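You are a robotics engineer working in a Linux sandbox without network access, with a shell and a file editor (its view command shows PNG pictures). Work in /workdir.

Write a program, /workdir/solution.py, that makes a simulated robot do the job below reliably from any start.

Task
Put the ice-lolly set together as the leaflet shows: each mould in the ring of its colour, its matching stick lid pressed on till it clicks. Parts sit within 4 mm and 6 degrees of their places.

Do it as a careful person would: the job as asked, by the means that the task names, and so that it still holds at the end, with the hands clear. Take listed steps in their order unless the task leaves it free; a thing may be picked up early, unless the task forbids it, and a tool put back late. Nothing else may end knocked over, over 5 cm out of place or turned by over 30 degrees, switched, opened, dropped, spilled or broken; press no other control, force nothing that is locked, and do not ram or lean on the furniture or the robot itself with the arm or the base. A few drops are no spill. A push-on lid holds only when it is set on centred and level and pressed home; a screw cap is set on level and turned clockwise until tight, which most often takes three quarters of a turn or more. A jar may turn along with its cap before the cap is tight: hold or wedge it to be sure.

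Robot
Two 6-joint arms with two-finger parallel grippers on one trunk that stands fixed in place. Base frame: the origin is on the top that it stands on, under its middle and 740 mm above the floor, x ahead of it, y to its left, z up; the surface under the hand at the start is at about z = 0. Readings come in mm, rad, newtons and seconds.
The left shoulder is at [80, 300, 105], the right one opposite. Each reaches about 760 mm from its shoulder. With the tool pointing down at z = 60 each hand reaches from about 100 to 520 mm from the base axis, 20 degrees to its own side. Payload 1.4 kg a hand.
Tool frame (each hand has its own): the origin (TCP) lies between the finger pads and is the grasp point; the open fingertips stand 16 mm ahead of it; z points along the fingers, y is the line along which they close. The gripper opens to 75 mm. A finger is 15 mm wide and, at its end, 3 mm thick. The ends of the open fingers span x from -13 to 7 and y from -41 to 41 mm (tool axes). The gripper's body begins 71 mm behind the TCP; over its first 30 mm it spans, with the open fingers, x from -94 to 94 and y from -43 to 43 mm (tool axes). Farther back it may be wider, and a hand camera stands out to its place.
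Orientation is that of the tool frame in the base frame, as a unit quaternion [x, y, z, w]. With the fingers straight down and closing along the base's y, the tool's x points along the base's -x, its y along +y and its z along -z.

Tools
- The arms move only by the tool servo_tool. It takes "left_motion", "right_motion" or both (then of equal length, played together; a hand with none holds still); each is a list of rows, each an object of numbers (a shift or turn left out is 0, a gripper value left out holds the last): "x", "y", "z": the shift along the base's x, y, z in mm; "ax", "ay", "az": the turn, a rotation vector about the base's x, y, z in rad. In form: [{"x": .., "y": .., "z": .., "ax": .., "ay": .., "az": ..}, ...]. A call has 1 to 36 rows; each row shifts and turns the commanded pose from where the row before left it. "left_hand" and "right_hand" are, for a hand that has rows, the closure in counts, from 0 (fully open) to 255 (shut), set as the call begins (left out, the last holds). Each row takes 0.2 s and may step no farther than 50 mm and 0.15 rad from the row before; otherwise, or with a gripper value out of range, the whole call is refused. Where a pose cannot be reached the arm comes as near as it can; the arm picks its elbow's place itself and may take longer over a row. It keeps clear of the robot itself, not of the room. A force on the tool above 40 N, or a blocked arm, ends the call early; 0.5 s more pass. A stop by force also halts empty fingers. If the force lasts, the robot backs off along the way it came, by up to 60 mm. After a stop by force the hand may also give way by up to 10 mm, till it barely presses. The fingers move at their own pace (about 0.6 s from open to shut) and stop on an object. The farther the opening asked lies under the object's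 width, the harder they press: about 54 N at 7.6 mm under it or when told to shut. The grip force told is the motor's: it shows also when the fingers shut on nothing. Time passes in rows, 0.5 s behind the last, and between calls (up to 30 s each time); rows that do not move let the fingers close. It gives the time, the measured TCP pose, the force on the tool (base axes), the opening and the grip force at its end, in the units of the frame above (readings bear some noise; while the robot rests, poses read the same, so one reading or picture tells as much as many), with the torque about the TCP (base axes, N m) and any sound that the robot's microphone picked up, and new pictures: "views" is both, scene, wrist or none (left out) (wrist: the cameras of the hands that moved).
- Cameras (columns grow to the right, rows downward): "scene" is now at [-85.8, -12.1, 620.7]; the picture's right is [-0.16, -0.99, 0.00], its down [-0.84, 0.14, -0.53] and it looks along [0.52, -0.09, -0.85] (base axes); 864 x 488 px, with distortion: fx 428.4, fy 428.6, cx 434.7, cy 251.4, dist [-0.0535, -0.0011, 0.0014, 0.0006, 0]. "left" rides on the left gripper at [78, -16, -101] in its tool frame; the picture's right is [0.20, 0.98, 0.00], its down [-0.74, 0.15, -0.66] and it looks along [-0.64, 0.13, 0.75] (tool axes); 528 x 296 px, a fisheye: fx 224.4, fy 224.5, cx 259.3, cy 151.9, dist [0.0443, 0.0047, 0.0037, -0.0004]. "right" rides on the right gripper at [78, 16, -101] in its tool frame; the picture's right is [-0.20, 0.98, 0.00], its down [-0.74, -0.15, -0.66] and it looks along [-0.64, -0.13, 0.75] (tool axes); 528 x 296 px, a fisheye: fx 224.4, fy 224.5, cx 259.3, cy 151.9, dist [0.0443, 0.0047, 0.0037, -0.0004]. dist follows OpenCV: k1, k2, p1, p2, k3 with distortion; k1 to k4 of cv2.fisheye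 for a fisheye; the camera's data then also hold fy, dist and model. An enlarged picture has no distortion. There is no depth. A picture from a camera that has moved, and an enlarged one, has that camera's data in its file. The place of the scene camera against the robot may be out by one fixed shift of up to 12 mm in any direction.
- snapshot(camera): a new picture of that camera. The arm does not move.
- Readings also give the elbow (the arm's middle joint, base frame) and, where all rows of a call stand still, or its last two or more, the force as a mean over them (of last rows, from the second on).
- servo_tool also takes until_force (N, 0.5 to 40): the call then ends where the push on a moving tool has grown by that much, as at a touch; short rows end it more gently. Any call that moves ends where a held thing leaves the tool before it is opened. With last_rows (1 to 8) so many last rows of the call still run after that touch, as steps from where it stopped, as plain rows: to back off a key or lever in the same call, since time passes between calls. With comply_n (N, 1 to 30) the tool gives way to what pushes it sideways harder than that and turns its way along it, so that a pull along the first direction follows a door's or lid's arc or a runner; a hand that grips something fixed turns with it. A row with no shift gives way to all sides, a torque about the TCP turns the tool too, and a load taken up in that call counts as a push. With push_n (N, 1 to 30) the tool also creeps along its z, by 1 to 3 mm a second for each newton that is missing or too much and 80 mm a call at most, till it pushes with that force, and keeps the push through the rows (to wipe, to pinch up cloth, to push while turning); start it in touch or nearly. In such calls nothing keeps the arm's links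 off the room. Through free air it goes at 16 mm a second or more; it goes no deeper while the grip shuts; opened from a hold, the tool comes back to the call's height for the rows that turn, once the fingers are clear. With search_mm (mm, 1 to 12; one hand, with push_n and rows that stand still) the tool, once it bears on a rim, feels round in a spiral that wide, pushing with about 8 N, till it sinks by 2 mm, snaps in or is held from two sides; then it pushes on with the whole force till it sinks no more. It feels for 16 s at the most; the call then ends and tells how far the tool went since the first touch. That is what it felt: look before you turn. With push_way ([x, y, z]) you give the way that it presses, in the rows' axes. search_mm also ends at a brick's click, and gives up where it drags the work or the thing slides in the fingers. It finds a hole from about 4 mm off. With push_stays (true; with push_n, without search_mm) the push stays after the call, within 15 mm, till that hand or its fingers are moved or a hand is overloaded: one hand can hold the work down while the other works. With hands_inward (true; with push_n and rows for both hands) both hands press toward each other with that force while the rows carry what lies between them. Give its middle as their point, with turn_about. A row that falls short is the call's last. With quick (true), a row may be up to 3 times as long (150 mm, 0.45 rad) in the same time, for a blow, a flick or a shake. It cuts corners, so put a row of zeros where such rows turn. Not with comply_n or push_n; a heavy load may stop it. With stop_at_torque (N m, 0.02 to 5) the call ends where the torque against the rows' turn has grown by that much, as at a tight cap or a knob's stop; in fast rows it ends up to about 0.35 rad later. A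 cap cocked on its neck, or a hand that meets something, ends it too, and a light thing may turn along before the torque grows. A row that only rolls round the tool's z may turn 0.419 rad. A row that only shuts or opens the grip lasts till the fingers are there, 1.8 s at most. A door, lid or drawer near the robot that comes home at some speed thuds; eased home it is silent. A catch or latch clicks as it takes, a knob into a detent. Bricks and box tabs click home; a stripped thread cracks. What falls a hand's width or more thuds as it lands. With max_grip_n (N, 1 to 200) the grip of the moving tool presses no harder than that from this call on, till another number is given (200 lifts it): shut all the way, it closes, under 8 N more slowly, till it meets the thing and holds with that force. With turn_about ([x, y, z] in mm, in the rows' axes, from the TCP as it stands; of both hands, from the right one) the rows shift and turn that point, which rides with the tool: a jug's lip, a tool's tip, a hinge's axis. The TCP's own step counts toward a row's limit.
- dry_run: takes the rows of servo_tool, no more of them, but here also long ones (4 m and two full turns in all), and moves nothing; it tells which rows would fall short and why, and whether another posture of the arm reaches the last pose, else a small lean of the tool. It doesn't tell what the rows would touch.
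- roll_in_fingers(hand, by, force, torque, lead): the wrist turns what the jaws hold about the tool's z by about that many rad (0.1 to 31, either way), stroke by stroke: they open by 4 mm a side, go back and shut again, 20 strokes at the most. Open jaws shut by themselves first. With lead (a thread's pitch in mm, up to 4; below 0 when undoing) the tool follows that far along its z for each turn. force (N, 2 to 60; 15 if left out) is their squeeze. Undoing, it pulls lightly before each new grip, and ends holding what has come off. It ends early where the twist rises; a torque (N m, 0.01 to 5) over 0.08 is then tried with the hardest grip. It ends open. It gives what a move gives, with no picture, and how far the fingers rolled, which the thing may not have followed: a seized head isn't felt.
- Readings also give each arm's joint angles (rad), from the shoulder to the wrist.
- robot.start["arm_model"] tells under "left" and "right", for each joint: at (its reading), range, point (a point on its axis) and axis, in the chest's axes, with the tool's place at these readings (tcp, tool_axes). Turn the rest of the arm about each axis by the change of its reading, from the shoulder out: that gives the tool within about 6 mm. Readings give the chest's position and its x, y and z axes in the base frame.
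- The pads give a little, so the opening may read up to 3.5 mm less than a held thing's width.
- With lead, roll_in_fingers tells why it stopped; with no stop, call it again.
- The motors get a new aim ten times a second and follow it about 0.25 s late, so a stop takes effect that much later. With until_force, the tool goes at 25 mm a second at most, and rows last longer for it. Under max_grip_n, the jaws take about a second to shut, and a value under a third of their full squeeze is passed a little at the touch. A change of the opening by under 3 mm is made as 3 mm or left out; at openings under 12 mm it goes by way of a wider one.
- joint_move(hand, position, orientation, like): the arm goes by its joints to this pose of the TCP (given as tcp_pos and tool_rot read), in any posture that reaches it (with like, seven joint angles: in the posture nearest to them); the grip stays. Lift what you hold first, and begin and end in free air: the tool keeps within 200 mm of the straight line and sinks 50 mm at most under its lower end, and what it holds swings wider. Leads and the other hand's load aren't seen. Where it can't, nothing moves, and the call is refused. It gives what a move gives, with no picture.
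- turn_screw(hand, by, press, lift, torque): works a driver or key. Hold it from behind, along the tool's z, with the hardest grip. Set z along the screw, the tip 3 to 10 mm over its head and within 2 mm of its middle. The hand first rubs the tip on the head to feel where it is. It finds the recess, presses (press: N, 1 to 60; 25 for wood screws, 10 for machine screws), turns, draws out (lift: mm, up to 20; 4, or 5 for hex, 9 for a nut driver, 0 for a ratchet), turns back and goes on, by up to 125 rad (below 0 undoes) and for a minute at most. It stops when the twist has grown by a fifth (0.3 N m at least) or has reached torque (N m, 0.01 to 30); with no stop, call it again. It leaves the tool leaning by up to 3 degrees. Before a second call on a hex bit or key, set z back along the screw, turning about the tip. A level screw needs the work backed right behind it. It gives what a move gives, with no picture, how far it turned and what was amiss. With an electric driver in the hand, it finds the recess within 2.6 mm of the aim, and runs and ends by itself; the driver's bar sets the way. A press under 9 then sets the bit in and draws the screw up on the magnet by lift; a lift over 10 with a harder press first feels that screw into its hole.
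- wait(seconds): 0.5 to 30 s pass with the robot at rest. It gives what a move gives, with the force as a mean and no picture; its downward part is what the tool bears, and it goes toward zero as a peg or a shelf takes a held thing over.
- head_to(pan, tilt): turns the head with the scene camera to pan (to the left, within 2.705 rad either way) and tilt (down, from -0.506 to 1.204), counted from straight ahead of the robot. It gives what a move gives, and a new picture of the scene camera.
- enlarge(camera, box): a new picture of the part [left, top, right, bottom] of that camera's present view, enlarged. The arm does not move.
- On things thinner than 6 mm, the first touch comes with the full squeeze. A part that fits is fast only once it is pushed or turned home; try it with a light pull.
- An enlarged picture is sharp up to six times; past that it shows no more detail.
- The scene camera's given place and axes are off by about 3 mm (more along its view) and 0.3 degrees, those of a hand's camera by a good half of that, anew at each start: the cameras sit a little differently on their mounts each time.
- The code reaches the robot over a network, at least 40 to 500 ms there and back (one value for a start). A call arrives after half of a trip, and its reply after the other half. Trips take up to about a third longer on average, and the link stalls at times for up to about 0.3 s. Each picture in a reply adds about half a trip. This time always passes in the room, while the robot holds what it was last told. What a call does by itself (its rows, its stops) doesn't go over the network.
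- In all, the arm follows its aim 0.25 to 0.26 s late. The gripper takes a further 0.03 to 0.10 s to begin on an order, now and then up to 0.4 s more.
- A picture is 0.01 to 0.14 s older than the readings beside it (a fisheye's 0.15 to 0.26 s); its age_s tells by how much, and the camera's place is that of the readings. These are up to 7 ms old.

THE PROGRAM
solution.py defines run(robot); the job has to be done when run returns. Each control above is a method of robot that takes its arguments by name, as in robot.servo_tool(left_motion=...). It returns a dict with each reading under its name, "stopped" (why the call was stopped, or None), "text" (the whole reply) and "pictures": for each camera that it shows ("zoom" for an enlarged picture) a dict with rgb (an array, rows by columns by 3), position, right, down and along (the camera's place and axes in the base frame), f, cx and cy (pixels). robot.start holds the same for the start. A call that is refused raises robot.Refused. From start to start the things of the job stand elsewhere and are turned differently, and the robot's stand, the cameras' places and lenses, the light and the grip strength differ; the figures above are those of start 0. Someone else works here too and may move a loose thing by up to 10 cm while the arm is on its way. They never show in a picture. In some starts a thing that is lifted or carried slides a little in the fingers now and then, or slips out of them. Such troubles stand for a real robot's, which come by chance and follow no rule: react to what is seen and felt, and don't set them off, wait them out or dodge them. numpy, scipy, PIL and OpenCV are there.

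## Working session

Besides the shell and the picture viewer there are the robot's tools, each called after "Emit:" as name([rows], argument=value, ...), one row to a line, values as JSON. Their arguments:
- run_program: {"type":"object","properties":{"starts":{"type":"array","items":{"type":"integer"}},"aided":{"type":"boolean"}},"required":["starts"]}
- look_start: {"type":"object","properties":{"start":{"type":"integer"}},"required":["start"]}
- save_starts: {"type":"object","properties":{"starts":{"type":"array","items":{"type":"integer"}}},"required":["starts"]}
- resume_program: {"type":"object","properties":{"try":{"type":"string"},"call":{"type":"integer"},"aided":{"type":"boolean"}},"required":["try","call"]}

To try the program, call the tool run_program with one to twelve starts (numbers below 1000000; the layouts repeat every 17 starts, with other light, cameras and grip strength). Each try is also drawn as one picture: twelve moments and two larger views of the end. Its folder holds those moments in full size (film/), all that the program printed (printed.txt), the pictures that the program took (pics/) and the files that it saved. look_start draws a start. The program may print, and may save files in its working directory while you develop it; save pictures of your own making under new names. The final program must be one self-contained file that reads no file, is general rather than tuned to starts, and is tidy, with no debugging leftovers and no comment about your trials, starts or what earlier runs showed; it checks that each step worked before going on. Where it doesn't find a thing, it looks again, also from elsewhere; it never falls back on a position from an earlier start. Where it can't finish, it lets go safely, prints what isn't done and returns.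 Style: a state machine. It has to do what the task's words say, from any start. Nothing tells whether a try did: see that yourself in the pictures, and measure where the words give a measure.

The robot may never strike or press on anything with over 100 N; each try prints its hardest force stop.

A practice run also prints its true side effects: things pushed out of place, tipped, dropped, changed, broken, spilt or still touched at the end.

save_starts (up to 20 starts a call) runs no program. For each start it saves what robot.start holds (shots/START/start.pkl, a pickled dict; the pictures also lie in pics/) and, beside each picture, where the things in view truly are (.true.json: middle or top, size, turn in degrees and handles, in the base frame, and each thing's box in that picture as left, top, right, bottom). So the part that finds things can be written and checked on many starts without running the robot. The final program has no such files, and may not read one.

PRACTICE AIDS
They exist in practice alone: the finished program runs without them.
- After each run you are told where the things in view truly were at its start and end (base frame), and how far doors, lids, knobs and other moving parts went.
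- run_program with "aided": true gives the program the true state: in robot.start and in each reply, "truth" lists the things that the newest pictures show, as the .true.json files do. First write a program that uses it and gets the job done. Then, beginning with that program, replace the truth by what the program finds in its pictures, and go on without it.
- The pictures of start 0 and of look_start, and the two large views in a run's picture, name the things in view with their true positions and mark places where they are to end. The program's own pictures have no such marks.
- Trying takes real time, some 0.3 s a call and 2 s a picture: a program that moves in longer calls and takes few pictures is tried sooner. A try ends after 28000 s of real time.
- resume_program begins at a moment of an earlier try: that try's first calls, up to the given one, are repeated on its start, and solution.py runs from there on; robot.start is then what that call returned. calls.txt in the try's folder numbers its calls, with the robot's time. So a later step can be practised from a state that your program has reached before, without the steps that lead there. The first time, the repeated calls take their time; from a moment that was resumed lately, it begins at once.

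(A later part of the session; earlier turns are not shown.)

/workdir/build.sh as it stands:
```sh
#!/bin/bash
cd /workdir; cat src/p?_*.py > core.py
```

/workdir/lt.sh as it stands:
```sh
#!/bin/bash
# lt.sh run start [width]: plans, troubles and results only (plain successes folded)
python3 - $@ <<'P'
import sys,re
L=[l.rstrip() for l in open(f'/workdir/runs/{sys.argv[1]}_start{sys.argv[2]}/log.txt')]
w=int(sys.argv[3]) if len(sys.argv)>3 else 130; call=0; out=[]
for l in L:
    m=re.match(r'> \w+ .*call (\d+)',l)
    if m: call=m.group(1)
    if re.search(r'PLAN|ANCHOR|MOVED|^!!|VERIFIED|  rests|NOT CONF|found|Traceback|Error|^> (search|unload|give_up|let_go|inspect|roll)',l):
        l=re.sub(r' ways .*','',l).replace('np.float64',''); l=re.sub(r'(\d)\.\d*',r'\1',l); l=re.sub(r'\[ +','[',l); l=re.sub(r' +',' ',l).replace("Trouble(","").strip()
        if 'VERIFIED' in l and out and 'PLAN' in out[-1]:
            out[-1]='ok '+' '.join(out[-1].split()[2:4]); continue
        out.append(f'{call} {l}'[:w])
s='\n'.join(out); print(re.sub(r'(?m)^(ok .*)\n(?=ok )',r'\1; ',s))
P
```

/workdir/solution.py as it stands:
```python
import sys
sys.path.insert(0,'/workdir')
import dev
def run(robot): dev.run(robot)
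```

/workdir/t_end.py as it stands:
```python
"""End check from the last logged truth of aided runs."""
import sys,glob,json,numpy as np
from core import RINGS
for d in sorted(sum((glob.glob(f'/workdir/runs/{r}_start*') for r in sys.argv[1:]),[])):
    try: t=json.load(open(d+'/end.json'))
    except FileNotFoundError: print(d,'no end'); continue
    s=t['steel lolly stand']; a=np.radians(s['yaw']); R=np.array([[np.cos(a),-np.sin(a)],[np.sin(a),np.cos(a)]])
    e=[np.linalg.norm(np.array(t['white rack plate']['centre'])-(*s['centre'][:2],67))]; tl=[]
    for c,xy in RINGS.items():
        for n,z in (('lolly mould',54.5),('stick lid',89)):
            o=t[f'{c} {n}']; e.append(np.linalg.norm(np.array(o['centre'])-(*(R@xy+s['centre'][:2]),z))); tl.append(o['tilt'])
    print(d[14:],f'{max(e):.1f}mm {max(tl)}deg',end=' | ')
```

Emit:
run_program(starts=[134,127,115,135,136,138,139,140,146,149,150,151], aided=true)

```text
start 134: the program ran to its end; ended at 962 s after 510 calls; force stops 0; side effects: none; picture: runs/043_start134/film.png
truly, at the start (base frame, mm): steel lolly stand middle [316.0, 36.0, 34.0], turned 0.0 degrees; white rack plate middle [295.0, -268.0, 25.0], turned -85.0 degrees; green lolly mould middle [476.0, 373.0, 51.0], turned 78.0 degrees; purple lolly mould middle [415.0, 325.0, 51.0], turned -90.0 degrees; orange lolly mould middle [385.0, 133.0, 24.0], turned 20.0 degrees; yellow lolly mould middle [270.0, 432.0, 51.0], turned 145.0 degrees; red lolly mould middle [248.0, 349.0, 51.0], turned 66.0 degrees; blue lolly mould middle [478.0, 264.0, 51.0], turned -86.0 degrees; blue stick lid middle [492.0, -16.0, 24.0], turned 119.0 degrees; yellow stick lid middle [492.0, -251.0, 56.0], turned -85.0 degrees; red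 stick lid middle [565.0, -367.0, 24.0], turned -6.0 degrees; orange stick lid middle [410.0, -178.0, 56.0], turned -85.0 degrees; green stick lid middle [417.0, -258.0, 56.0], turned -85.0 degrees; purple stick lid middle [424.0, -337.0, 56.0], turned -85.0 degrees; right mould board middle [370.0, -262.0, 32.0], turned -85.0 degrees; left mould board middle [375.0, 325.0, 22.0], turned -90.0 degrees
truly, at the end (base frame, mm): steel lolly stand middle [316.0, 36.0, 34.0], turned 0.0 degrees; white rack plate middle [316.0, 37.0, 67.0], turned 0.0 degrees; green lolly mould middle [252.0, -8.0, 55.0], turned 34.0 degrees; purple lolly mould middle [379.0, -10.0, 55.0], turned -135.0 degrees; orange lolly mould middle [316.0, 83.0, 55.0], turned -30.0 degrees; yellow lolly mould middle [381.0, 83.0, 55.0], turned 26.0 degrees; red lolly mould middle [252.0, 83.0, 55.0], turned 93.0 degrees; blue lolly mould middle [317.0, -8.0, 55.0], turned -122.0 degrees; blue stick lid middle [316.0, -8.0, 89.0], turned -111.0 degrees; yellow stick lid middle [381.0, 83.0, 89.0], turned -45.0 degrees; red stick lid middle [252.0, 83.0, 89.0], turned -73.0 degrees; orange stick lid middle [316.0, 83.0, 89.0], turned -53.0 degrees; green stick lid middle [252.0, -8.0, 89.0], turned -34.0 degrees; purple stick lid middle [379.0, -10.0, 89.0], turned -48.0 degrees
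calls 510 undone 0 carries 19 troubles 2 real 692s cpu 65s

start 127: the program ran to its end; ended at 1225 s after 500 calls; force stops 0; side effects: none; picture: runs/043_start127/film.png
truly, at the start (base frame, mm): steel lolly stand middle [361.0, 7.0, 34.0], turned 179.0 degrees; white rack plate middle [265.0, -237.0, 25.0], turned -93.0 degrees; green lolly mould middle [415.0, 405.0, 51.0], turned -90.0 degrees; purple lolly mould middle [511.0, 402.0, 51.0], turned 68.0 degrees; orange lolly mould middle [395.0, 186.0, 51.0], turned -150.0 degrees; yellow lolly mould middle [330.0, 405.0, 51.0], turned -90.0 degrees; red lolly mould middle [258.0, 380.0, 51.0], turned 118.0 degrees; blue lolly mould middle [619.0, 269.0, 18.0], turned -100.0 degrees; blue stick lid middle [543.0, -129.0, 24.0], turned -30.0 degrees; yellow stick lid middle [497.0, -285.0, 56.0], turned -90.0 degrees; red stick lid middle [376.0, -439.0, 24.0], turned -102.0 degrees; orange stick lid middle [450.0, -129.0, 24.0], turned 52.0 degrees; green stick lid middle [494.0, -485.0, 24.0], turned -83.0 degrees; purple stick lid middle [422.0, -365.0, 56.0], turned -90.0 degrees; left mould board middle [375.0, 325.0, 22.0], turned -90.0 degrees; right mould board middle [375.0, -285.0, 32.0], turned -90.0 degrees
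truly, at the end (base frame, mm): steel lolly stand middle [361.0, 7.0, 34.0], turned 179.0 degrees; white rack plate middle [360.0, 7.0, 67.0], turned 179.0 degrees; green lolly mould middle [425.0, 51.0, 55.0], turned -136.0 degrees; purple lolly mould middle [296.0, 54.0, 55.0], turned 14.0 degrees; orange lolly mould middle [360.0, -38.0, 55.0], turned -169.0 degrees; yellow lolly mould middle [296.0, -36.0, 55.0], turned -136.0 degrees; red lolly mould middle [423.0, -41.0, 55.0], turned -11.0 degrees; blue lolly mould middle [361.0, 53.0, 55.0], turned 2.0 degrees; blue stick lid middle [361.0, 53.0, 89.0], turned 165.0 degrees; yellow stick lid middle [296.0, -36.0, 89.0], turned -48.0 degrees; red stick lid middle [423.0, -41.0, 89.0], turned -119.0 degrees; orange stick lid middle [360.0, -38.0, 89.0], turned -163.0 degrees; green stick lid middle [425.0, 51.0, 89.0], turned 29.0 degrees; purple stick lid middle [296.0, 54.0, 89.0], turned -31.0 degrees
calls 500 undone 0 carries 19 troubles 0 real 757s cpu 52s

start 115: the program ran to its end; ended at 1610 s after 678 calls; force stops 0; side effects: none; picture: runs/043_start115/film.png
truly, at the start (base frame, mm): steel lolly stand middle [326.0, 43.0, 34.0], turned 178.0 degrees; white rack plate middle [235.0, -321.0, 25.0], turned -99.0 degrees; green lolly mould middle [468.0, 426.0, 51.0], turned 84.0 degrees; purple lolly mould middle [489.0, 337.0, 51.0], turned -72.0 degrees; orange lolly mould middle [499.0, 78.0, 43.0], turned -37.0 degrees; yellow lolly mould middle [276.0, 425.0, 51.0], turned 176.0 degrees; red lolly mould middle [254.0, 342.0, 51.0], turned -24.0 degrees; blue lolly mould middle [315.0, 136.0, 25.0], turned 127.0 degrees; blue stick lid middle [498.0, -104.0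, 24.0], turned -131.0 degrees; yellow stick lid middle [418.0, -324.0, 32.0], turned -131.0 degrees; red stick lid middle [493.0, -397.0, 56.0], turned -94.0 degrees; orange stick lid middle [374.0, -185.0, 32.0], turned 92.0 degrees; green stick lid middle [357.0, -392.0, 32.0], turned -71.0 degrees; purple stick lid middle [418.0, -392.0, 56.0], turned -94.0 degrees; right mould board middle [377.0, -309.0, 32.0], turned -94.0 degrees; left mould board middle [375.0, 325.0, 22.0], turned -90.0 degrees
truly, at the end (base frame, mm): steel lolly stand middle [326.0, 43.0, 34.0], turned 178.0 degrees; white rack plate middle [326.0, 44.0, 67.0], turned 178.0 degrees; green lolly mould middle [392.0, 88.0, 55.0], turned 8.0 degrees; purple lolly mould middle [264.0, 91.0, 55.0], turned -164.0 degrees; orange lolly mould middle [324.0, -2.0, 55.0], turned -36.0 degrees; yellow lolly mould middle [260.0, 0.0, 55.0], turned 45.0 degrees; red lolly mould middle [389.0, -4.0, 55.0], turned -128.0 degrees; blue lolly mould middle [328.0, 90.0, 55.0], turned -167.0 degrees; blue stick lid middle [328.0, 90.0, 89.0], turned -135.0 degrees; yellow stick lid middle [260.0, 0.0, 89.0], turned -17.0 degrees; red stick lid middle [389.0, -4.0, 89.0], turned -31.0 degrees; orange stick lid middle [324.0, -2.0, 89.0], turned -134.0 degrees; green stick lid middle [392.0, 88.0, 89.0], turned 137.0 degrees; purple stick lid middle [264.0, 91.0, 89.0], turned -1.0 degrees
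calls 678 undone 0 carries 28 troubles 1 real 1195s cpu 270s

start 135: the program ran to its end; ended at 1011 s after 497 calls; force stops 0; side effects: none; picture: runs/043_start135/film.png
truly, at the start (base frame, mm): steel lolly stand middle [381.0, 9.0, 34.0], turned 158.0 degrees; white rack plate middle [246.0, -279.0, 25.0], turned 177.0 degrees; green lolly mould middle [524.0, 263.0, 51.0], turned -9.0 degrees; purple lolly mould middle [516.0, 344.0, 51.0], turned 136.0 degrees; orange lolly mould middle [474.0, 191.0, 51.0], turned 89.0 degrees; yellow lolly mould middle [280.0, 404.0, 51.0], turned -162.0 degrees; red lolly mould middle [235.0, 293.0, 51.0], turned -70.0 degrees; blue lolly mould middle [324.0, 231.0, 51.0], turned -95.0 degrees; blue stick lid middle [497.0, -205.0, 56.0], turned -90.0 degrees; yellow stick lid middle [497.0, -285.0, 56.0], turned -90.0 degrees; red stick lid middle [559.0, -394.0, 24.0], turned -3.0 degrees; orange stick lid middle [373.0, -159.0, 32.0], turned -141.0 degrees; green stick lid middle [390.0, -373.0, 32.0], turned -27.0 degrees; purple stick lid middle [474.0, -445.0, 24.0], turned -37.0 degrees; right mould board middle [375.0, -285.0, 32.0], turned -90.0 degrees; left mould board middle [375.0, 307.0, 22.0], turned -95.0 degrees
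truly, at the end (base frame, mm): steel lolly stand middle [381.0, 9.0, 34.0], turned 158.0 degrees; white rack plate middle [381.0, 9.0, 67.0], turned 157.0 degrees; green lolly mould middle [459.0, 25.0, 55.0], turned -43.0 degrees; purple lolly mould middle [340.0, 76.0, 55.0], turned 87.0 degrees; orange lolly mould middle [364.0, -33.0, 55.0], turned 41.0 degrees; yellow lolly mould middle [305.0, -9.0, 55.0], turned 168.0 degrees; red lolly mould middle [422.0, -58.0, 55.0], turned -47.0 degrees; blue lolly mould middle [399.0, 51.0, 55.0], turned -84.0 degrees; blue stick lid middle [399.0, 51.0, 89.0], turned -40.0 degrees; yellow stick lid middle [305.0, -9.0, 89.0], turned -37.0 degrees; red stick lid middle [422.0, -58.0, 89.0], turned -124.0 degrees; orange stick lid middle [364.0, -33.0, 89.0], turned 179.0 degrees; green stick lid middle [459.0, 26.0, 89.0], turned 176.0 degrees; purple stick lid middle [340.0, 76.0, 89.0], turned -148.0 degrees
calls 497 undone 0 carries 18 troubles 0 real 699s cpu 64s

start 136: the program ran to its end; ended at 1154 s after 513 calls; force stops 0; side effects: none; picture: runs/043_start136/film.png
truly, at the start (base frame, mm): steel lolly stand middle [353.0, -59.0, 34.0], turned 92.0 degrees; white rack plate middle [246.0, -367.0, 25.0], turned -111.0 degrees; green lolly mould middle [490.0, 233.0, 51.0], turned -99.0 degrees; purple lolly mould middle [415.0, 225.0, 51.0], turned -90.0 degrees; orange lolly mould middle [503.0, 124.0, 51.0], turned 50.0 degrees; yellow lolly mould middle [131.0, 140.0, 19.0], turned 90.0 degrees; red lolly mould middle [245.0, 219.0, 51.0], turned 163.0 degrees; blue lolly mould middle [498.0, 307.0, 51.0], turned -89.0 degrees; blue stick lid middle [526.0, -132.0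, 24.0], turned -152.0 degrees; yellow stick lid middle [555.0, -363.0, 24.0], turned -26.0 degrees; red stick lid middle [441.0, -552.0, 24.0], turned -120.0 degrees; orange stick lid middle [414.0, -301.0, 56.0], turned -85.0 degrees; green stick lid middle [421.0, -381.0, 56.0], turned -85.0 degrees; purple stick lid middle [429.0, -460.0, 56.0], turned -85.0 degrees; left mould board middle [375.0, 225.0, 22.0], turned -90.0 degrees; small teal t-shirt middle [369.0, 449.0, 43.0], its own corners (two of the hem, then the upper outer ends) [[363.0, 514.0, 5.0], [372.0, 456.0, 5.0], [263.0, 413.0, 5.0], [444.0, 502.0, 5.0]], the middle of its top edge [347.0, 403.0, 12.0], 16% lying open
truly, at the end (base frame, mm): steel lolly stand middle [353.0, -59.0, 34.0], turned 92.0 degrees; white rack plate middle [354.0, -59.0, 67.0], turned 92.0 degrees; green lolly mould middle [402.0, -121.0, 55.0], turned -98.0 degrees; purple lolly mould middle [396.0, 7.0, 55.0], turned -133.0 degrees; orange lolly mould middle [308.0, -61.0, 55.0], turned -43.0 degrees; yellow lolly mould middle [304.0, 4.0, 55.0], turned -76.0 degrees; red lolly mould middle [310.0, -124.0, 55.0], turned -176.0 degrees; blue lolly mould middle [399.0, -58.0, 55.0], turned -153.0 degrees; blue stick lid middle [399.0, -58.0, 89.0], turned -131.0 degrees; yellow stick lid middle [304.0, 4.0, 89.0], turned -151.0 degrees; red stick lid middle [310.0, -124.0, 89.0], turned -172.0 degrees; orange stick lid middle [308.0, -61.0, 89.0], turned -19.0 degrees; green stick lid middle [402.0, -121.0, 89.0], turned -32.0 degrees; purple stick lid middle [396.0, 7.0, 89.0], turned -11.0 degrees
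calls 513 undone 0 carries 18 troubles 0 real 729s cpu 58s

start 138: the program ran to its end; ended at 1692 s after 771 calls; force stops 0; side effects: none; picture: runs/043_start138/film.png
truly, at the start (base frame, mm): steel lolly stand middle [299.0, -79.0, 34.0], turned 76.0 degrees; white rack plate middle [255.0, -432.0, 25.0], turned 83.0 degrees; green lolly mould middle [528.0, 210.0, 51.0], turned -115.0 degrees; purple lolly mould middle [415.0, 225.0, 51.0], turned -90.0 degrees; orange lolly mould middle [511.0, 135.0, 51.0], turned -95.0 degrees; yellow lolly mould middle [266.0, 303.0, 51.0], turned 177.0 degrees; red lolly mould middle [245.0, 218.0, 51.0], turned 81.0 degrees; blue lolly mould middle [330.0, 145.0, 51.0], turned -90.0 degrees; blue stick lid middle [554.0, -152.0, 17.0], turned -128.0 degrees; yellow stick lid middle [494.0, -377.0, 56.0], turned -90.0 degrees; red stick lid middle [552.0, -438.0, 24.0], turned -24.0 degrees; orange stick lid middle [488.0, -110.0, 24.0], turned -173.0 degrees; green stick lid middle [419.0, -378.0, 56.0], turned -90.0 degrees; purple stick lid middle [467.0, -536.0, 24.0], turned -24.0 degrees; left mould board middle [375.0, 225.0, 22.0], turned -90.0 degrees; small teal t-shirt middle [369.0, 449.0, 43.0], its own corners (two of the hem, then the upper outer ends) [[363.0, 514.0, 5.0], [372.0, 456.0, 5.0], [263.0, 413.0, 5.0], [444.0, 502.0, 5.0]], the middle of its top edge [347.0, 403.0, 12.0], 16% lying open
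truly, at the end (base frame, mm): steel lolly stand middle [299.0, -79.0, 34.0], turned 76.0 degrees; white rack plate middle [298.0, -79.0, 67.0], turned 76.0 degrees; green lolly mould middle [329.0, -151.0, 55.0], turned -177.0 degrees; purple lolly mould middle [358.0, -29.0, 55.0], turned -128.0 degrees; orange lolly mould middle [254.0, -67.0, 55.0], turned 152.0 degrees; yellow lolly mould middle [269.0, -7.0, 55.0], turned 61.0 degrees; red lolly mould middle [239.0, -131.0, 55.0], turned 93.0 degrees; blue lolly mould middle [343.0, -91.0, 55.0], turned -120.0 degrees; blue stick lid middle [343.0, -91.0, 89.0], turned -161.0 degrees; yellow stick lid middle [269.0, -7.0, 89.0], turned -17.0 degrees; red stick lid middle [239.0, -131.0, 89.0], turned -94.0 degrees; orange stick lid middle [254.0, -67.0, 89.0], turned 174.0 degrees; green stick lid middle [329.0, -151.0, 89.0], turned -49.0 degrees; purple stick lid middle [358.0, -29.0, 89.0], turned 155.0 degrees
calls 771 undone 0 carries 24 troubles 3 real 1323s cpu 297s

start 139: the program ran to its end; ended at 868 s after 436 calls; force stops 0; side effects: none; picture: runs/043_start139/film.png
truly, at the start (base frame, mm): steel lolly stand middle [351.0, -1.0, 34.0], turned 169.0 degrees; white rack plate middle [204.0, -303.0, 25.0], turned -90.0 degrees; green lolly mould middle [451.0, 339.0, 51.0], turned -43.0 degrees; purple lolly mould middle [456.0, 230.0, 51.0], turned 78.0 degrees; orange lolly mould middle [419.0, 161.0, 51.0], turned -140.0 degrees; yellow lolly mould middle [189.0, 376.0, 51.0], turned 124.0 degrees; red lolly mould middle [175.0, 234.0, 51.0], turned -69.0 degrees; blue lolly mould middle [280.0, 195.0, 51.0], turned -90.0 degrees; blue stick lid middle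 [445.0, -156.0, 24.0], turned 114.0 degrees; yellow stick lid middle [573.0, -418.0, 24.0], turned -109.0 degrees; red stick lid middle [404.0, -399.0, 56.0], turned -100.0 degrees; orange stick lid middle [357.0, -229.0, 56.0], turned -100.0 degrees; green stick lid middle [343.0, -308.0, 56.0], turned -100.0 degrees; purple stick lid middle [330.0, -386.0, 56.0], turned -100.0 degrees; right mould board middle [297.0, -300.0, 32.0], turned -100.0 degrees; left mould board middle [325.0, 275.0, 22.0], turned -90.0 degrees
truly, at the end (base frame, mm): steel lolly stand middle [351.0, -1.0, 34.0], turned 169.0 degrees; white rack plate middle [352.0, -1.0, 67.0], turned 169.0 degrees; green lolly mould middle [424.0, 32.0, 55.0], turned -80.0 degrees; purple lolly mould middle [298.0, 56.0, 55.0], turned 47.0 degrees; orange lolly mould middle [344.0, -46.0, 55.0], turned -172.0 degrees; yellow lolly mould middle [279.0, -35.0, 55.0], turned -28.0 degrees; red lolly mould middle [405.0, -59.0, 55.0], turned -141.0 degrees; blue lolly mould middle [360.0, 44.0, 55.0], turned -75.0 degrees; blue stick lid middle [360.0, 44.0, 89.0], turned 178.0 degrees; yellow stick lid middle [279.0, -35.0, 89.0], turned 145.0 degrees; red stick lid middle [405.0, -59.0, 89.0], turned -44.0 degrees; orange stick lid middle [344.0, -46.0, 89.0], turned -44.0 degrees; green stick lid middle [424.0, 32.0, 89.0], turned -1.0 degrees; purple stick lid middle [298.0, 56.0, 89.0], turned 7.0 degrees
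calls 436 undone 0 carries 15 troubles 0 real 623s cpu 51s

start 140: the program ran to its end; ended at 858 s after 462 calls; force stops 0; side effects: none; picture: runs/043_start140/film.png
truly, at the start (base frame, mm): steel lolly stand middle [376.0, -162.0, 34.0], turned -145.0 degrees; white rack plate middle [249.0, -478.0, 25.0], turned 110.0 degrees; green lolly mould middle [415.0, 205.0, 51.0], turned -90.0 degrees; purple lolly mould middle [488.0, 108.0, 51.0], turned -165.0 degrees; orange lolly mould middle [415.0, 45.0, 51.0], turned -90.0 degrees; yellow lolly mould middle [330.0, 205.0, 51.0], turned -90.0 degrees; red lolly mould middle [244.0, 202.0, 51.0], turned -163.0 degrees; blue lolly mould middle [495.0, 181.0, 51.0], turned 52.0 degrees; blue stick lid middle [545.0, -233.0, 24.0], turned -82.0 degrees; yellow stick lid middle [580.0, -459.0, 17.0], turned 73.0 degrees; red stick lid middle [497.0, -565.0, 56.0], turned -90.0 degrees; orange stick lid middle [422.0, -405.0, 56.0], turned -90.0 degrees; green stick lid middle [422.0, -485.0, 56.0], turned -90.0 degrees; purple stick lid middle [422.0, -565.0, 56.0], turned -90.0 degrees; small teal t-shirt middle [366.0, 349.0, 42.0], its own corners (two of the hem, then the upper outer ends) [[363.0, 414.0, 5.0], [372.0, 356.0, 5.0], [263.0, 313.0, 5.0], [444.0, 402.0, 5.0]], the middle of its top edge [346.0, 303.0, 12.0], 17% lying open; washing basket middle [355.0, 355.0, 45.0], turned 180.0 degrees
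truly, at the end (base frame, mm): steel lolly stand middle [376.0, -162.0, 34.0], turned -145.0 degrees; white rack plate middle [377.0, -162.0, 67.0], turned -145.0 degrees; green lolly mould middle [404.0, -89.0, 55.0], turned -100.0 degrees; purple lolly mould middle [300.0, -162.0, 55.0], turned 140.0 degrees; orange lolly mould middle [403.0, -199.0, 55.0], turned -135.0 degrees; yellow lolly mould middle [351.0, -237.0, 55.0], turned -88.0 degrees; red lolly mould middle [457.0, -164.0, 55.0], turned 142.0 degrees; blue lolly mould middle [350.0, -126.0, 55.0], turned -1.0 degrees; blue stick lid middle [350.0, -126.0, 89.0], turned -135.0 degrees; yellow stick lid middle [351.0, -237.0, 89.0], turned -15.0 degrees; red stick lid middle [457.0, -164.0, 89.0], turned -38.0 degrees; orange stick lid middle [403.0, -199.0, 89.0], turned -63.0 degrees; green stick lid middle [404.0, -89.0, 89.0], turned -15.0 degrees; purple stick lid middle [300.0, -162.0, 89.0], turned 0.0 degrees
calls 462 undone 0 carries 15 troubles 1 real 625s cpu 52s

start 146: the program ran to its end; ended at 1024 s after 512 calls; force stops 0; side effects: none; picture: runs/043_start146/film.png
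truly, at the start (base frame, mm): steel lolly stand middle [381.0, -77.0, 34.0], turned -90.0 degrees; white rack plate middle [293.0, -456.0, 25.0], turned 95.0 degrees; green lolly mould middle [510.0, 287.0, 51.0], turned 130.0 degrees; purple lolly mould middle [418.0, 208.0, 51.0], turned -91.0 degrees; orange lolly mould middle [517.0, 84.0, 51.0], turned 88.0 degrees; yellow lolly mould middle [228.0, 231.0, 51.0], turned 62.0 degrees; red lolly mould middle [202.0, 157.0, 43.0], turned -93.0 degrees; blue lolly mould middle [625.0, 216.0, 18.0], turned -100.0 degrees; blue stick lid middle [484.0, -303.0, 56.0], turned -82.0 degrees; yellow stick lid middle [496.0, -382.0, 56.0], turned -82.0 degrees; red stick lid middle [491.0, -595.0, 24.0], turned -5.0 degrees; orange stick lid middle [413.0, -217.0, 24.0], turned 75.0 degrees; green stick lid middle [421.0, -393.0, 56.0], turned -82.0 degrees; purple stick lid middle [507.0, -635.0, 24.0], turned 158.0 degrees; left mould board middle [378.0, 209.0, 22.0], turned -91.0 degrees; small teal t-shirt middle [369.0, 449.0, 43.0], its own corners (two of the hem, then the upper outer ends) [[363.0, 514.0, 5.0], [372.0, 456.0, 5.0], [263.0, 413.0, 5.0], [444.0, 502.0, 5.0]], the middle of its top edge [347.0, 403.0, 12.0], 16% lying open
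truly, at the end (base frame, mm): steel lolly stand middle [381.0, -77.0, 34.0], turned -90.0 degrees; white rack plate middle [382.0, -77.0, 67.0], turned -90.0 degrees; green lolly mould middle [337.0, -13.0, 55.0], turned 76.0 degrees; purple lolly mould middle [335.0, -141.0, 55.0], turned -170.0 degrees; orange lolly mould middle [429.0, -77.0, 55.0], turned 61.0 degrees; yellow lolly mould middle [427.0, -141.0, 55.0], turned 12.0 degrees; red lolly mould middle [428.0, -14.0, 55.0], turned -111.0 degrees; blue lolly mould middle [336.0, -76.0, 55.0], turned -149.0 degrees; blue stick lid middle [336.0, -76.0, 89.0], turned -34.0 degrees; yellow stick lid middle [427.0, -141.0, 89.0], turned -44.0 degrees; red stick lid middle [428.0, -14.0, 89.0], turned -115.0 degrees; orange stick lid middle [429.0, -77.0, 89.0], turned 105.0 degrees; green stick lid middle [337.0, -13.0, 89.0], turned -5.0 degrees; purple stick lid middle [335.0, -141.0, 89.0], turned 167.0 degrees
calls 512 undone 0 carries 19 troubles 0 real 693s cpu 63s

start 149: the program ran to its end; ended at 1147 s after 556 calls; force stops 0; side effects: none; picture: runs/043_start149/film.png
truly, at the start (base frame, mm): steel lolly stand middle [326.0, 43.0, 34.0], turned 178.0 degrees; white rack plate middle [235.0, -321.0, 25.0], turned -99.0 degrees; green lolly mould middle [468.0, 426.0, 51.0], turned 84.0 degrees; purple lolly mould middle [489.0, 337.0, 51.0], turned -72.0 degrees; orange lolly mould middle [499.0, 78.0, 43.0], turned -37.0 degrees; yellow lolly mould middle [276.0, 425.0, 51.0], turned 176.0 degrees; red lolly mould middle [254.0, 342.0, 51.0], turned -24.0 degrees; blue lolly mould middle [315.0, 136.0, 25.0], turned 127.0 degrees; blue stick lid middle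 [498.0, -104.0, 24.0], turned -131.0 degrees; yellow stick lid middle [418.0, -324.0, 32.0], turned -131.0 degrees; orange stick lid middle [374.0, -185.0, 32.0], turned 92.0 degrees; green stick lid middle [357.0, -392.0, 32.0], turned -71.0 degrees; purple stick lid middle [418.0, -392.0, 56.0], turned -94.0 degrees; right mould board middle [377.0, -309.0, 32.0], turned -94.0 degrees; left mould board middle [375.0, 325.0, 22.0], turned -90.0 degrees; small teal t-shirt middle [369.0, 549.0, 43.0], its own corners (two of the hem, then the upper outer ends) [[363.0, 614.0, 5.0], [372.0, 556.0, 5.0], [263.0, 513.0, 5.0], [444.0, 602.0, 5.0]], the middle of its top edge [347.0, 503.0, 12.0], 16% lying open
truly, at the end (base frame, mm): steel lolly stand middle [326.0, 43.0, 34.0], turned 178.0 degrees; white rack plate middle [326.0, 44.0, 67.0], turned 178.0 degrees; green lolly mould middle [392.0, 88.0, 55.0], turned 14.0 degrees; purple lolly mould middle [264.0, 92.0, 55.0], turned -88.0 degrees; orange lolly mould middle [326.0, -2.0, 55.0], turned -50.0 degrees; yellow lolly mould middle [261.0, -1.0, 55.0], turned 44.0 degrees; red lolly mould middle [388.0, -5.0, 55.0], turned -125.0 degrees; blue lolly mould middle [327.0, 89.0, 55.0], turned -164.0 degrees; blue stick lid middle [327.0, 89.0, 89.0], turned -150.0 degrees; yellow stick lid middle [261.0, -1.0, 89.0], turned -102.0 degrees; red stick lid middle [388.0, -5.0, 89.0], turned -33.0 degrees; orange stick lid middle [326.0, -2.0, 89.0], turned -66.0 degrees; green stick lid middle [392.0, 88.0, 89.0], turned 179.0 degrees; purple stick lid middle [264.0, 92.0, 89.0], turned -16.0 degrees
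calls 556 undone 0 carries 20 troubles 0 real 891s cpu 127s

start 150: the program ran to its end; ended at 1000 s after 454 calls; force stops 0; side effects: none; picture: runs/043_start150/film.png
truly, at the start (base frame, mm): steel lolly stand middle [270.0, -52.0, 34.0], turned -87.0 degrees; white rack plate middle [222.0, -385.0, 25.0], turned 99.0 degrees; green lolly mould middle [469.0, 308.0, 51.0], turned -39.0 degrees; purple lolly mould middle [458.0, 386.0, 51.0], turned -33.0 degrees; orange lolly mould middle [476.0, 109.0, 43.0], turned -160.0 degrees; yellow lolly mould middle [217.0, 326.0, 51.0], turned -152.0 degrees; red lolly mould middle [218.0, 243.0, 51.0], turned -179.0 degrees; blue lolly mould middle [427.0, 241.0, 51.0], turned -12.0 degrees; blue stick lid middle [450.0, 40.0, 24.0], turned 53.0 degrees; yellow stick lid middle [476.0, -578.0, 24.0], turned 148.0 degrees; red stick lid middle [369.0, -540.0, 24.0], turned -107.0 degrees; orange stick lid middle [444.0, -160.0, 24.0], turned -161.0 degrees; green stick lid middle [372.0, -335.0, 56.0], turned -90.0 degrees; purple stick lid middle [372.0, -415.0, 56.0], turned -90.0 degrees; left mould board middle [325.0, 275.0, 22.0], turned -90.0 degrees; right mould board middle [325.0, -335.0, 32.0], turned -90.0 degrees
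truly, at the end (base frame, mm): steel lolly stand middle [270.0, -52.0, 34.0], turned -87.0 degrees; white rack plate middle [270.0, -51.0, 67.0], turned -87.0 degrees; green lolly mould middle [221.0, 9.0, 55.0], turned -102.0 degrees; purple lolly mould middle [229.0, -118.0, 55.0], turned 172.0 degrees; orange lolly mould middle [316.0, -49.0, 55.0], turned 174.0 degrees; yellow lolly mould middle [320.0, -114.0, 55.0], turned -160.0 degrees; red lolly mould middle [311.0, 15.0, 55.0], turned 77.0 degrees; blue lolly mould middle [226.0, -55.0, 55.0], turned -132.0 degrees; blue stick lid middle [226.0, -55.0, 89.0], turned 134.0 degrees; yellow stick lid middle [320.0, -114.0, 89.0], turned 180.0 degrees; red stick lid middle [311.0, 15.0, 89.0], turned -115.0 degrees; orange stick lid middle [316.0, -49.0, 89.0], turned -145.0 degrees; green stick lid middle [221.0, 9.0, 89.0], turned -27.0 degrees; purple stick lid middle [229.0, -118.0, 89.0], turned 5.0 degrees
calls 454 undone 0 carries 17 troubles 0 real 663s cpu 49s

start 151: the program ran to its end; ended at 960 s after 484 calls; force stops 0; side effects: none; picture: runs/043_start151/film.png
truly, at the start (base frame, mm): steel lolly stand middle [316.0, 36.0, 34.0], turned 0.0 degrees; white rack plate middle [295.0, -268.0, 25.0], turned -85.0 degrees; green lolly mould middle [476.0, 373.0, 51.0], turned 78.0 degrees; purple lolly mould middle [415.0, 325.0, 51.0], turned -90.0 degrees; orange lolly mould middle [385.0, 133.0, 24.0], turned 20.0 degrees; yellow lolly mould middle [270.0, 432.0, 51.0], turned 145.0 degrees; red lolly mould middle [248.0, 349.0, 51.0], turned 66.0 degrees; blue lolly mould middle [478.0, 264.0, 51.0], turned -86.0 degrees; blue stick lid middle [492.0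, -16.0, 24.0], turned 119.0 degrees; yellow stick lid middle [492.0, -251.0, 56.0], turned -85.0 degrees; red stick lid middle [565.0, -367.0, 24.0], turned -6.0 degrees; orange stick lid middle [410.0, -178.0, 56.0], turned -85.0 degrees; green stick lid middle [417.0, -258.0, 56.0], turned -85.0 degrees; purple stick lid middle [424.0, -337.0, 56.0], turned -85.0 degrees; right mould board middle [370.0, -262.0, 32.0], turned -85.0 degrees; left mould board middle [375.0, 325.0, 22.0], turned -90.0 degrees
truly, at the end (base frame, mm): steel lolly stand middle [316.0, 36.0, 34.0], turned 0.0 degrees; white rack plate middle [316.0, 37.0, 67.0], turned 0.0 degrees; green lolly mould middle [252.0, -9.0, 55.0], turned 19.0 degrees; purple lolly mould middle [380.0, -10.0, 55.0], turned -132.0 degrees; orange lolly mould middle [316.0, 82.0, 55.0], turned 156.0 degrees; yellow lolly mould middle [380.0, 82.0, 55.0], turned 27.0 degrees; red lolly mould middle [251.0, 83.0, 55.0], turned 113.0 degrees; blue lolly mould middle [315.0, -9.0, 55.0], turned -125.0 degrees; blue stick lid middle [315.0, -9.0, 89.0], turned -35.0 degrees; yellow stick lid middle [380.0, 82.0, 89.0], turned -44.0 degrees; red stick lid middle [251.0, 83.0, 89.0], turned -120.0 degrees; orange stick lid middle [316.0, 82.0, 89.0], turned -46.0 degrees; green stick lid middle [252.0, -9.0, 89.0], turned -37.0 degrees; purple stick lid middle [380.0, -10.0, 89.0], turned -33.0 degrees
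calls 484 undone 0 carries 18 troubles 1 real 682s cpu 61s
```

```bash
cd /workdir && ./build.sh && wc -l core.py && cp core.py keep/v2.py && ./lt.sh 043 138 | head -150
```

```text
2565 core.py
ok plate [255
64 PLAN yellow mould [266 303 50] t1 left w42 lean 30 r0 to SEAT
82 rests yellow mould [270 -6 54] t6
ok yellow mould
104 PLAN orange mould [511 134 50] t1 left w42 lean 30 r0 to SEAT
126 MOVED orange lolly mould [253, -70, 64] -> [255, -69, 56] t 13 call 127
128 rests orange mould [255 -68 55] t14
ok orange mould; ok red mould; ok purple mould; ok blue mould
220 PLAN green mould [528 209 50] t1 left w42 lean 30 r0 to SEAT
240 MOVED green lolly mould [327, -153, 70] -> [329, -152, 55] t 0 call 241
242 VERIFIED green mould [327 -152 54] t0
245 > inspect red lid call 245
245 found red lid [552 -442 24] t112
ok yellow lid
276 PLAN orange lid [488 -110 24 ] t112 right w43 lean -105 r1 to [260 -394 28] t71
276 MOVED blue stick lid [554, -152, 17] -> [504, -69, 24] t 112 call 278
276 MOVED orange stick lid [488, -110, 24] -> [406, -84, 24] t 113 call 278
276 found orange lid [404 -107 43] t161 unsure
281 fit90 NOT CONFIRMED orange lid [404 -107 43] t161 ((0), (105))
283 fit91 NOT CONFIRMED orange lid [404 -107 43] t161 ((0), (738))
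283 fit92 NOT CONFIRMED blue lid [554 -152 17] t71 ((0), (1698))
283 found orange lid [245 -84 29] t71 unsure
283 found blue lid [503 -69 24 ] t112
292 > inspect orange lid call 292
292 found orange lid [254 -81 29] t71 unsure
295 > inspect orange lid call 295
299 > search orange lid call 299
299 found orange lid [226 -69 43] t129 unsure
311 > inspect orange lid call 311
311 found orange lid [249 -64 29] t71 unsure
314 > inspect orange lid call 314
315 PLAN orange lid [249 -64 29] t71 right w18 lean 102 r2 to ROLL
323 > roll orange lid call 323
325 found orange lid [228 -72 43] t127 unsure
335 > inspect orange lid call 335
335 found orange lid [244 -75 43] t127 unsure
338 > inspect orange lid call 338
341 > search orange lid call 341
341 found orange lid [227 -67 44] t136 unsure
353 > inspect orange lid call 353
353 found orange lid [254 -56 29] t71 unsure
356 > inspect orange lid call 356
357 PLAN red lid [552 -442 24] t112 right w3 lean -133 r6 to ROLL
366 > roll red lid call 366
366 MOVED red stick lid [552, -438, 24] -> [553, -455, 24] t 112 call 367
366 MOVED red stick lid [553, -455, 24] -> [551, -437, 24] t 112 call 368
368 found red lid [551 -437 24] t112 unsure
378 > inspect red lid call 378
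378 found red lid [552 -439 24] t113
381 PLAN red lid [552 -439 24] t113 right w43 lean 135 r1 to [256 -342 29 ] t112
400 rests red lid [251 -335 35] t113
ok red lid
432 !! choose 'no way to take the orange lid')
448 > inspect orange lid call 448
451 > search orange lid call 451
451 found orange lid [224 -68 43] t127 unsure
463 > inspect orange lid call 463
463 found orange lid [239 -81 29] t71 unsure
466 > inspect orange lid call 466
469 > search orange lid call 469
469 found orange lid [225 -70 43] t129 unsure
481 > inspect orange lid call 481
482 PLAN orange lid [225 -70 43] t129 right w8 lean -120 r1 to [151 -423 21 ] t112
490 !! grasp 'the fingers closed to 0 mm on the orange lid')
493 found orange lid [229 -67 43] t132 unsure
511 > inspect orange lid call 511
511 found orange lid [256 -75 29] t71 unsure
514 > inspect orange lid call 514
517 > search orange lid call 517
517 found orange lid [226 -71 43] t130 unsure
529 > inspect orange lid call 529
529 found orange lid [255 -51 43] t127 unsure
532 > inspect orange lid call 532
533 !! choose 'no way to take the orange lid')
533 found orange lid [405 -83 24] t112 unsure
550 > inspect orange lid call 550
551 PLAN orange lid [405 -83 24] t112 right w16 lean 98 r0 to [142 -445 20] t71
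569 rests orange lid [136 -446 14 ] t70
ok orange lid
599 > inspect purple lid call 599
599 found purple lid [468 -538 24] t113
602 PLAN purple lid [468 -538 24] t113 right w8 lean 120 r1 to [302 -296 29 ] t112
621 rests purple lid [305 -289 34 ] t113
625 PLAN purple lid [305 -289 34 ] t113 right w16 lean 98 r0 to [281 -446 28] t71
644 rests purple lid [278 -441 24] t71
ok purple lid
677 PLAN blue lid [503 -69 24 ] t112 right w16 lean -75 r1 to [161 48 20] t71
698 rests blue lid [168 48 18] t70
ok blue lid; ok green lid
```

```bash
cd /workdir && python3 t_end.py 043 | tail -40; cat lt.sh; ls
```

```text
043_start115 1.5mm 0deg | 043_start127 2.0mm 0deg | 043_start134 2.3mm 0deg | 043_start135 3.1mm 0deg | 043_start136 1.2mm 0deg | 043_start138 1.6mm 0deg | 043_start139 1.9mm 0deg | 043_start140 3.0mm 0deg | 043_start146 2.1mm 0deg | 043_start149 1.9mm 0deg | 043_start150 2.1mm 0deg | 043_start151 1.5mm 0deg | #!/bin/bash
# lt.sh run start [width]: plans, troubles and results only (plain successes folded)
python3 - $@ <<'P'
import sys,re
L=[l.rstrip() for l in open(f'/workdir/runs/{sys.argv[1]}_start{sys.argv[2]}/log.txt')]
w=int(sys.argv[3]) if len(sys.argv)>3 else 130; call=0; out=[]
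for l in L:
    m=re.match(r'> \w+ .*call (\d+)',l)
    if m: call=m.group(1)
    if re.search(r'PLAN|ANCHOR|MOVED|^!!|VERIFIED|  rests|NOT CONF|found|Traceback|Error|^> (search|unload|give_up|let_go|inspect|roll)',l):
        l=re.sub(r' ways .*','',l).replace('np.float64',''); l=re.sub(r'(\d)\.\d*',r'\1',l); l=re.sub(r'\[ +','[',l); l=re.sub(r' +',' ',l).replace("Trouble(","").strip()
        if 'VERIFIED' in l and out and 'PLAN' in out[-1]:
            out[-1]='ok '+' '.join(out[-1].split()[2:4]); continue
        out.append(f'{call} {l}'[:w])
s='\n'.join(out); print(re.sub(r'(?m)^(ok .*)\n(?=ok )',r'\1; ',s))
P
__pycache__
bench.py
bench2.py
build.sh
cal1.pkl
cal1.py
cal2.py
cal3.py
cal4.pkl
cal4.py
cams.pkl
core.py
core_prev.py
dev.py
dv.py
e1.py
e2.py
e3.py
e_a.py
e_b.py
ed.py
exp.py
keep
lg.sh
lt.sh
mont.py
pics
runs
shots
solution.py
solution_stub.py
src
start0
sv.py
t1.py
t13.py
t13b.py
t13c.py
t13d.py
t13e.py
t_127.py
t_a.py
t_b.py
t_b1.py
t_b2.py
t_b3.py
t_b4.py
t_begin.py
t_begin2.py
t_c.py
t_d.py
t_dbg.py
t_edge.py
t_end.py
t_furn.py
t_gap.py
t_lid.py
t_list.py
t_look.py
t_park.py
t_parts.py
t_pinch.py
t_plan.py
t_press.py
t_rack.py
t_rake.py
t_rake2.py
t_ray.py
t_rel.py
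t_rel2.py
t_roll.py
t_room.py
t_set.py
t_setfit.py
t_share.py
t_stand.py
t_stat.py
t_stop.py
t_wall.py
t_world.py
tau.py
tg.py
tl.py
tl2.py
tl3.py
tq.py
tw.py
v
```

```bash
cd /workdir && cp core.py solution.py && wc -l src/*
```

```text
   291 src/old_vision.txt
   178 src/p1_geometry.py
   221 src/p2_shapes.py
   278 src/p3_vision.py
   396 src/p4_finding.py
   282 src/p5_arm.py
   490 src/p6_planning.py
   720 src/p7_job.py
  2856 total
```

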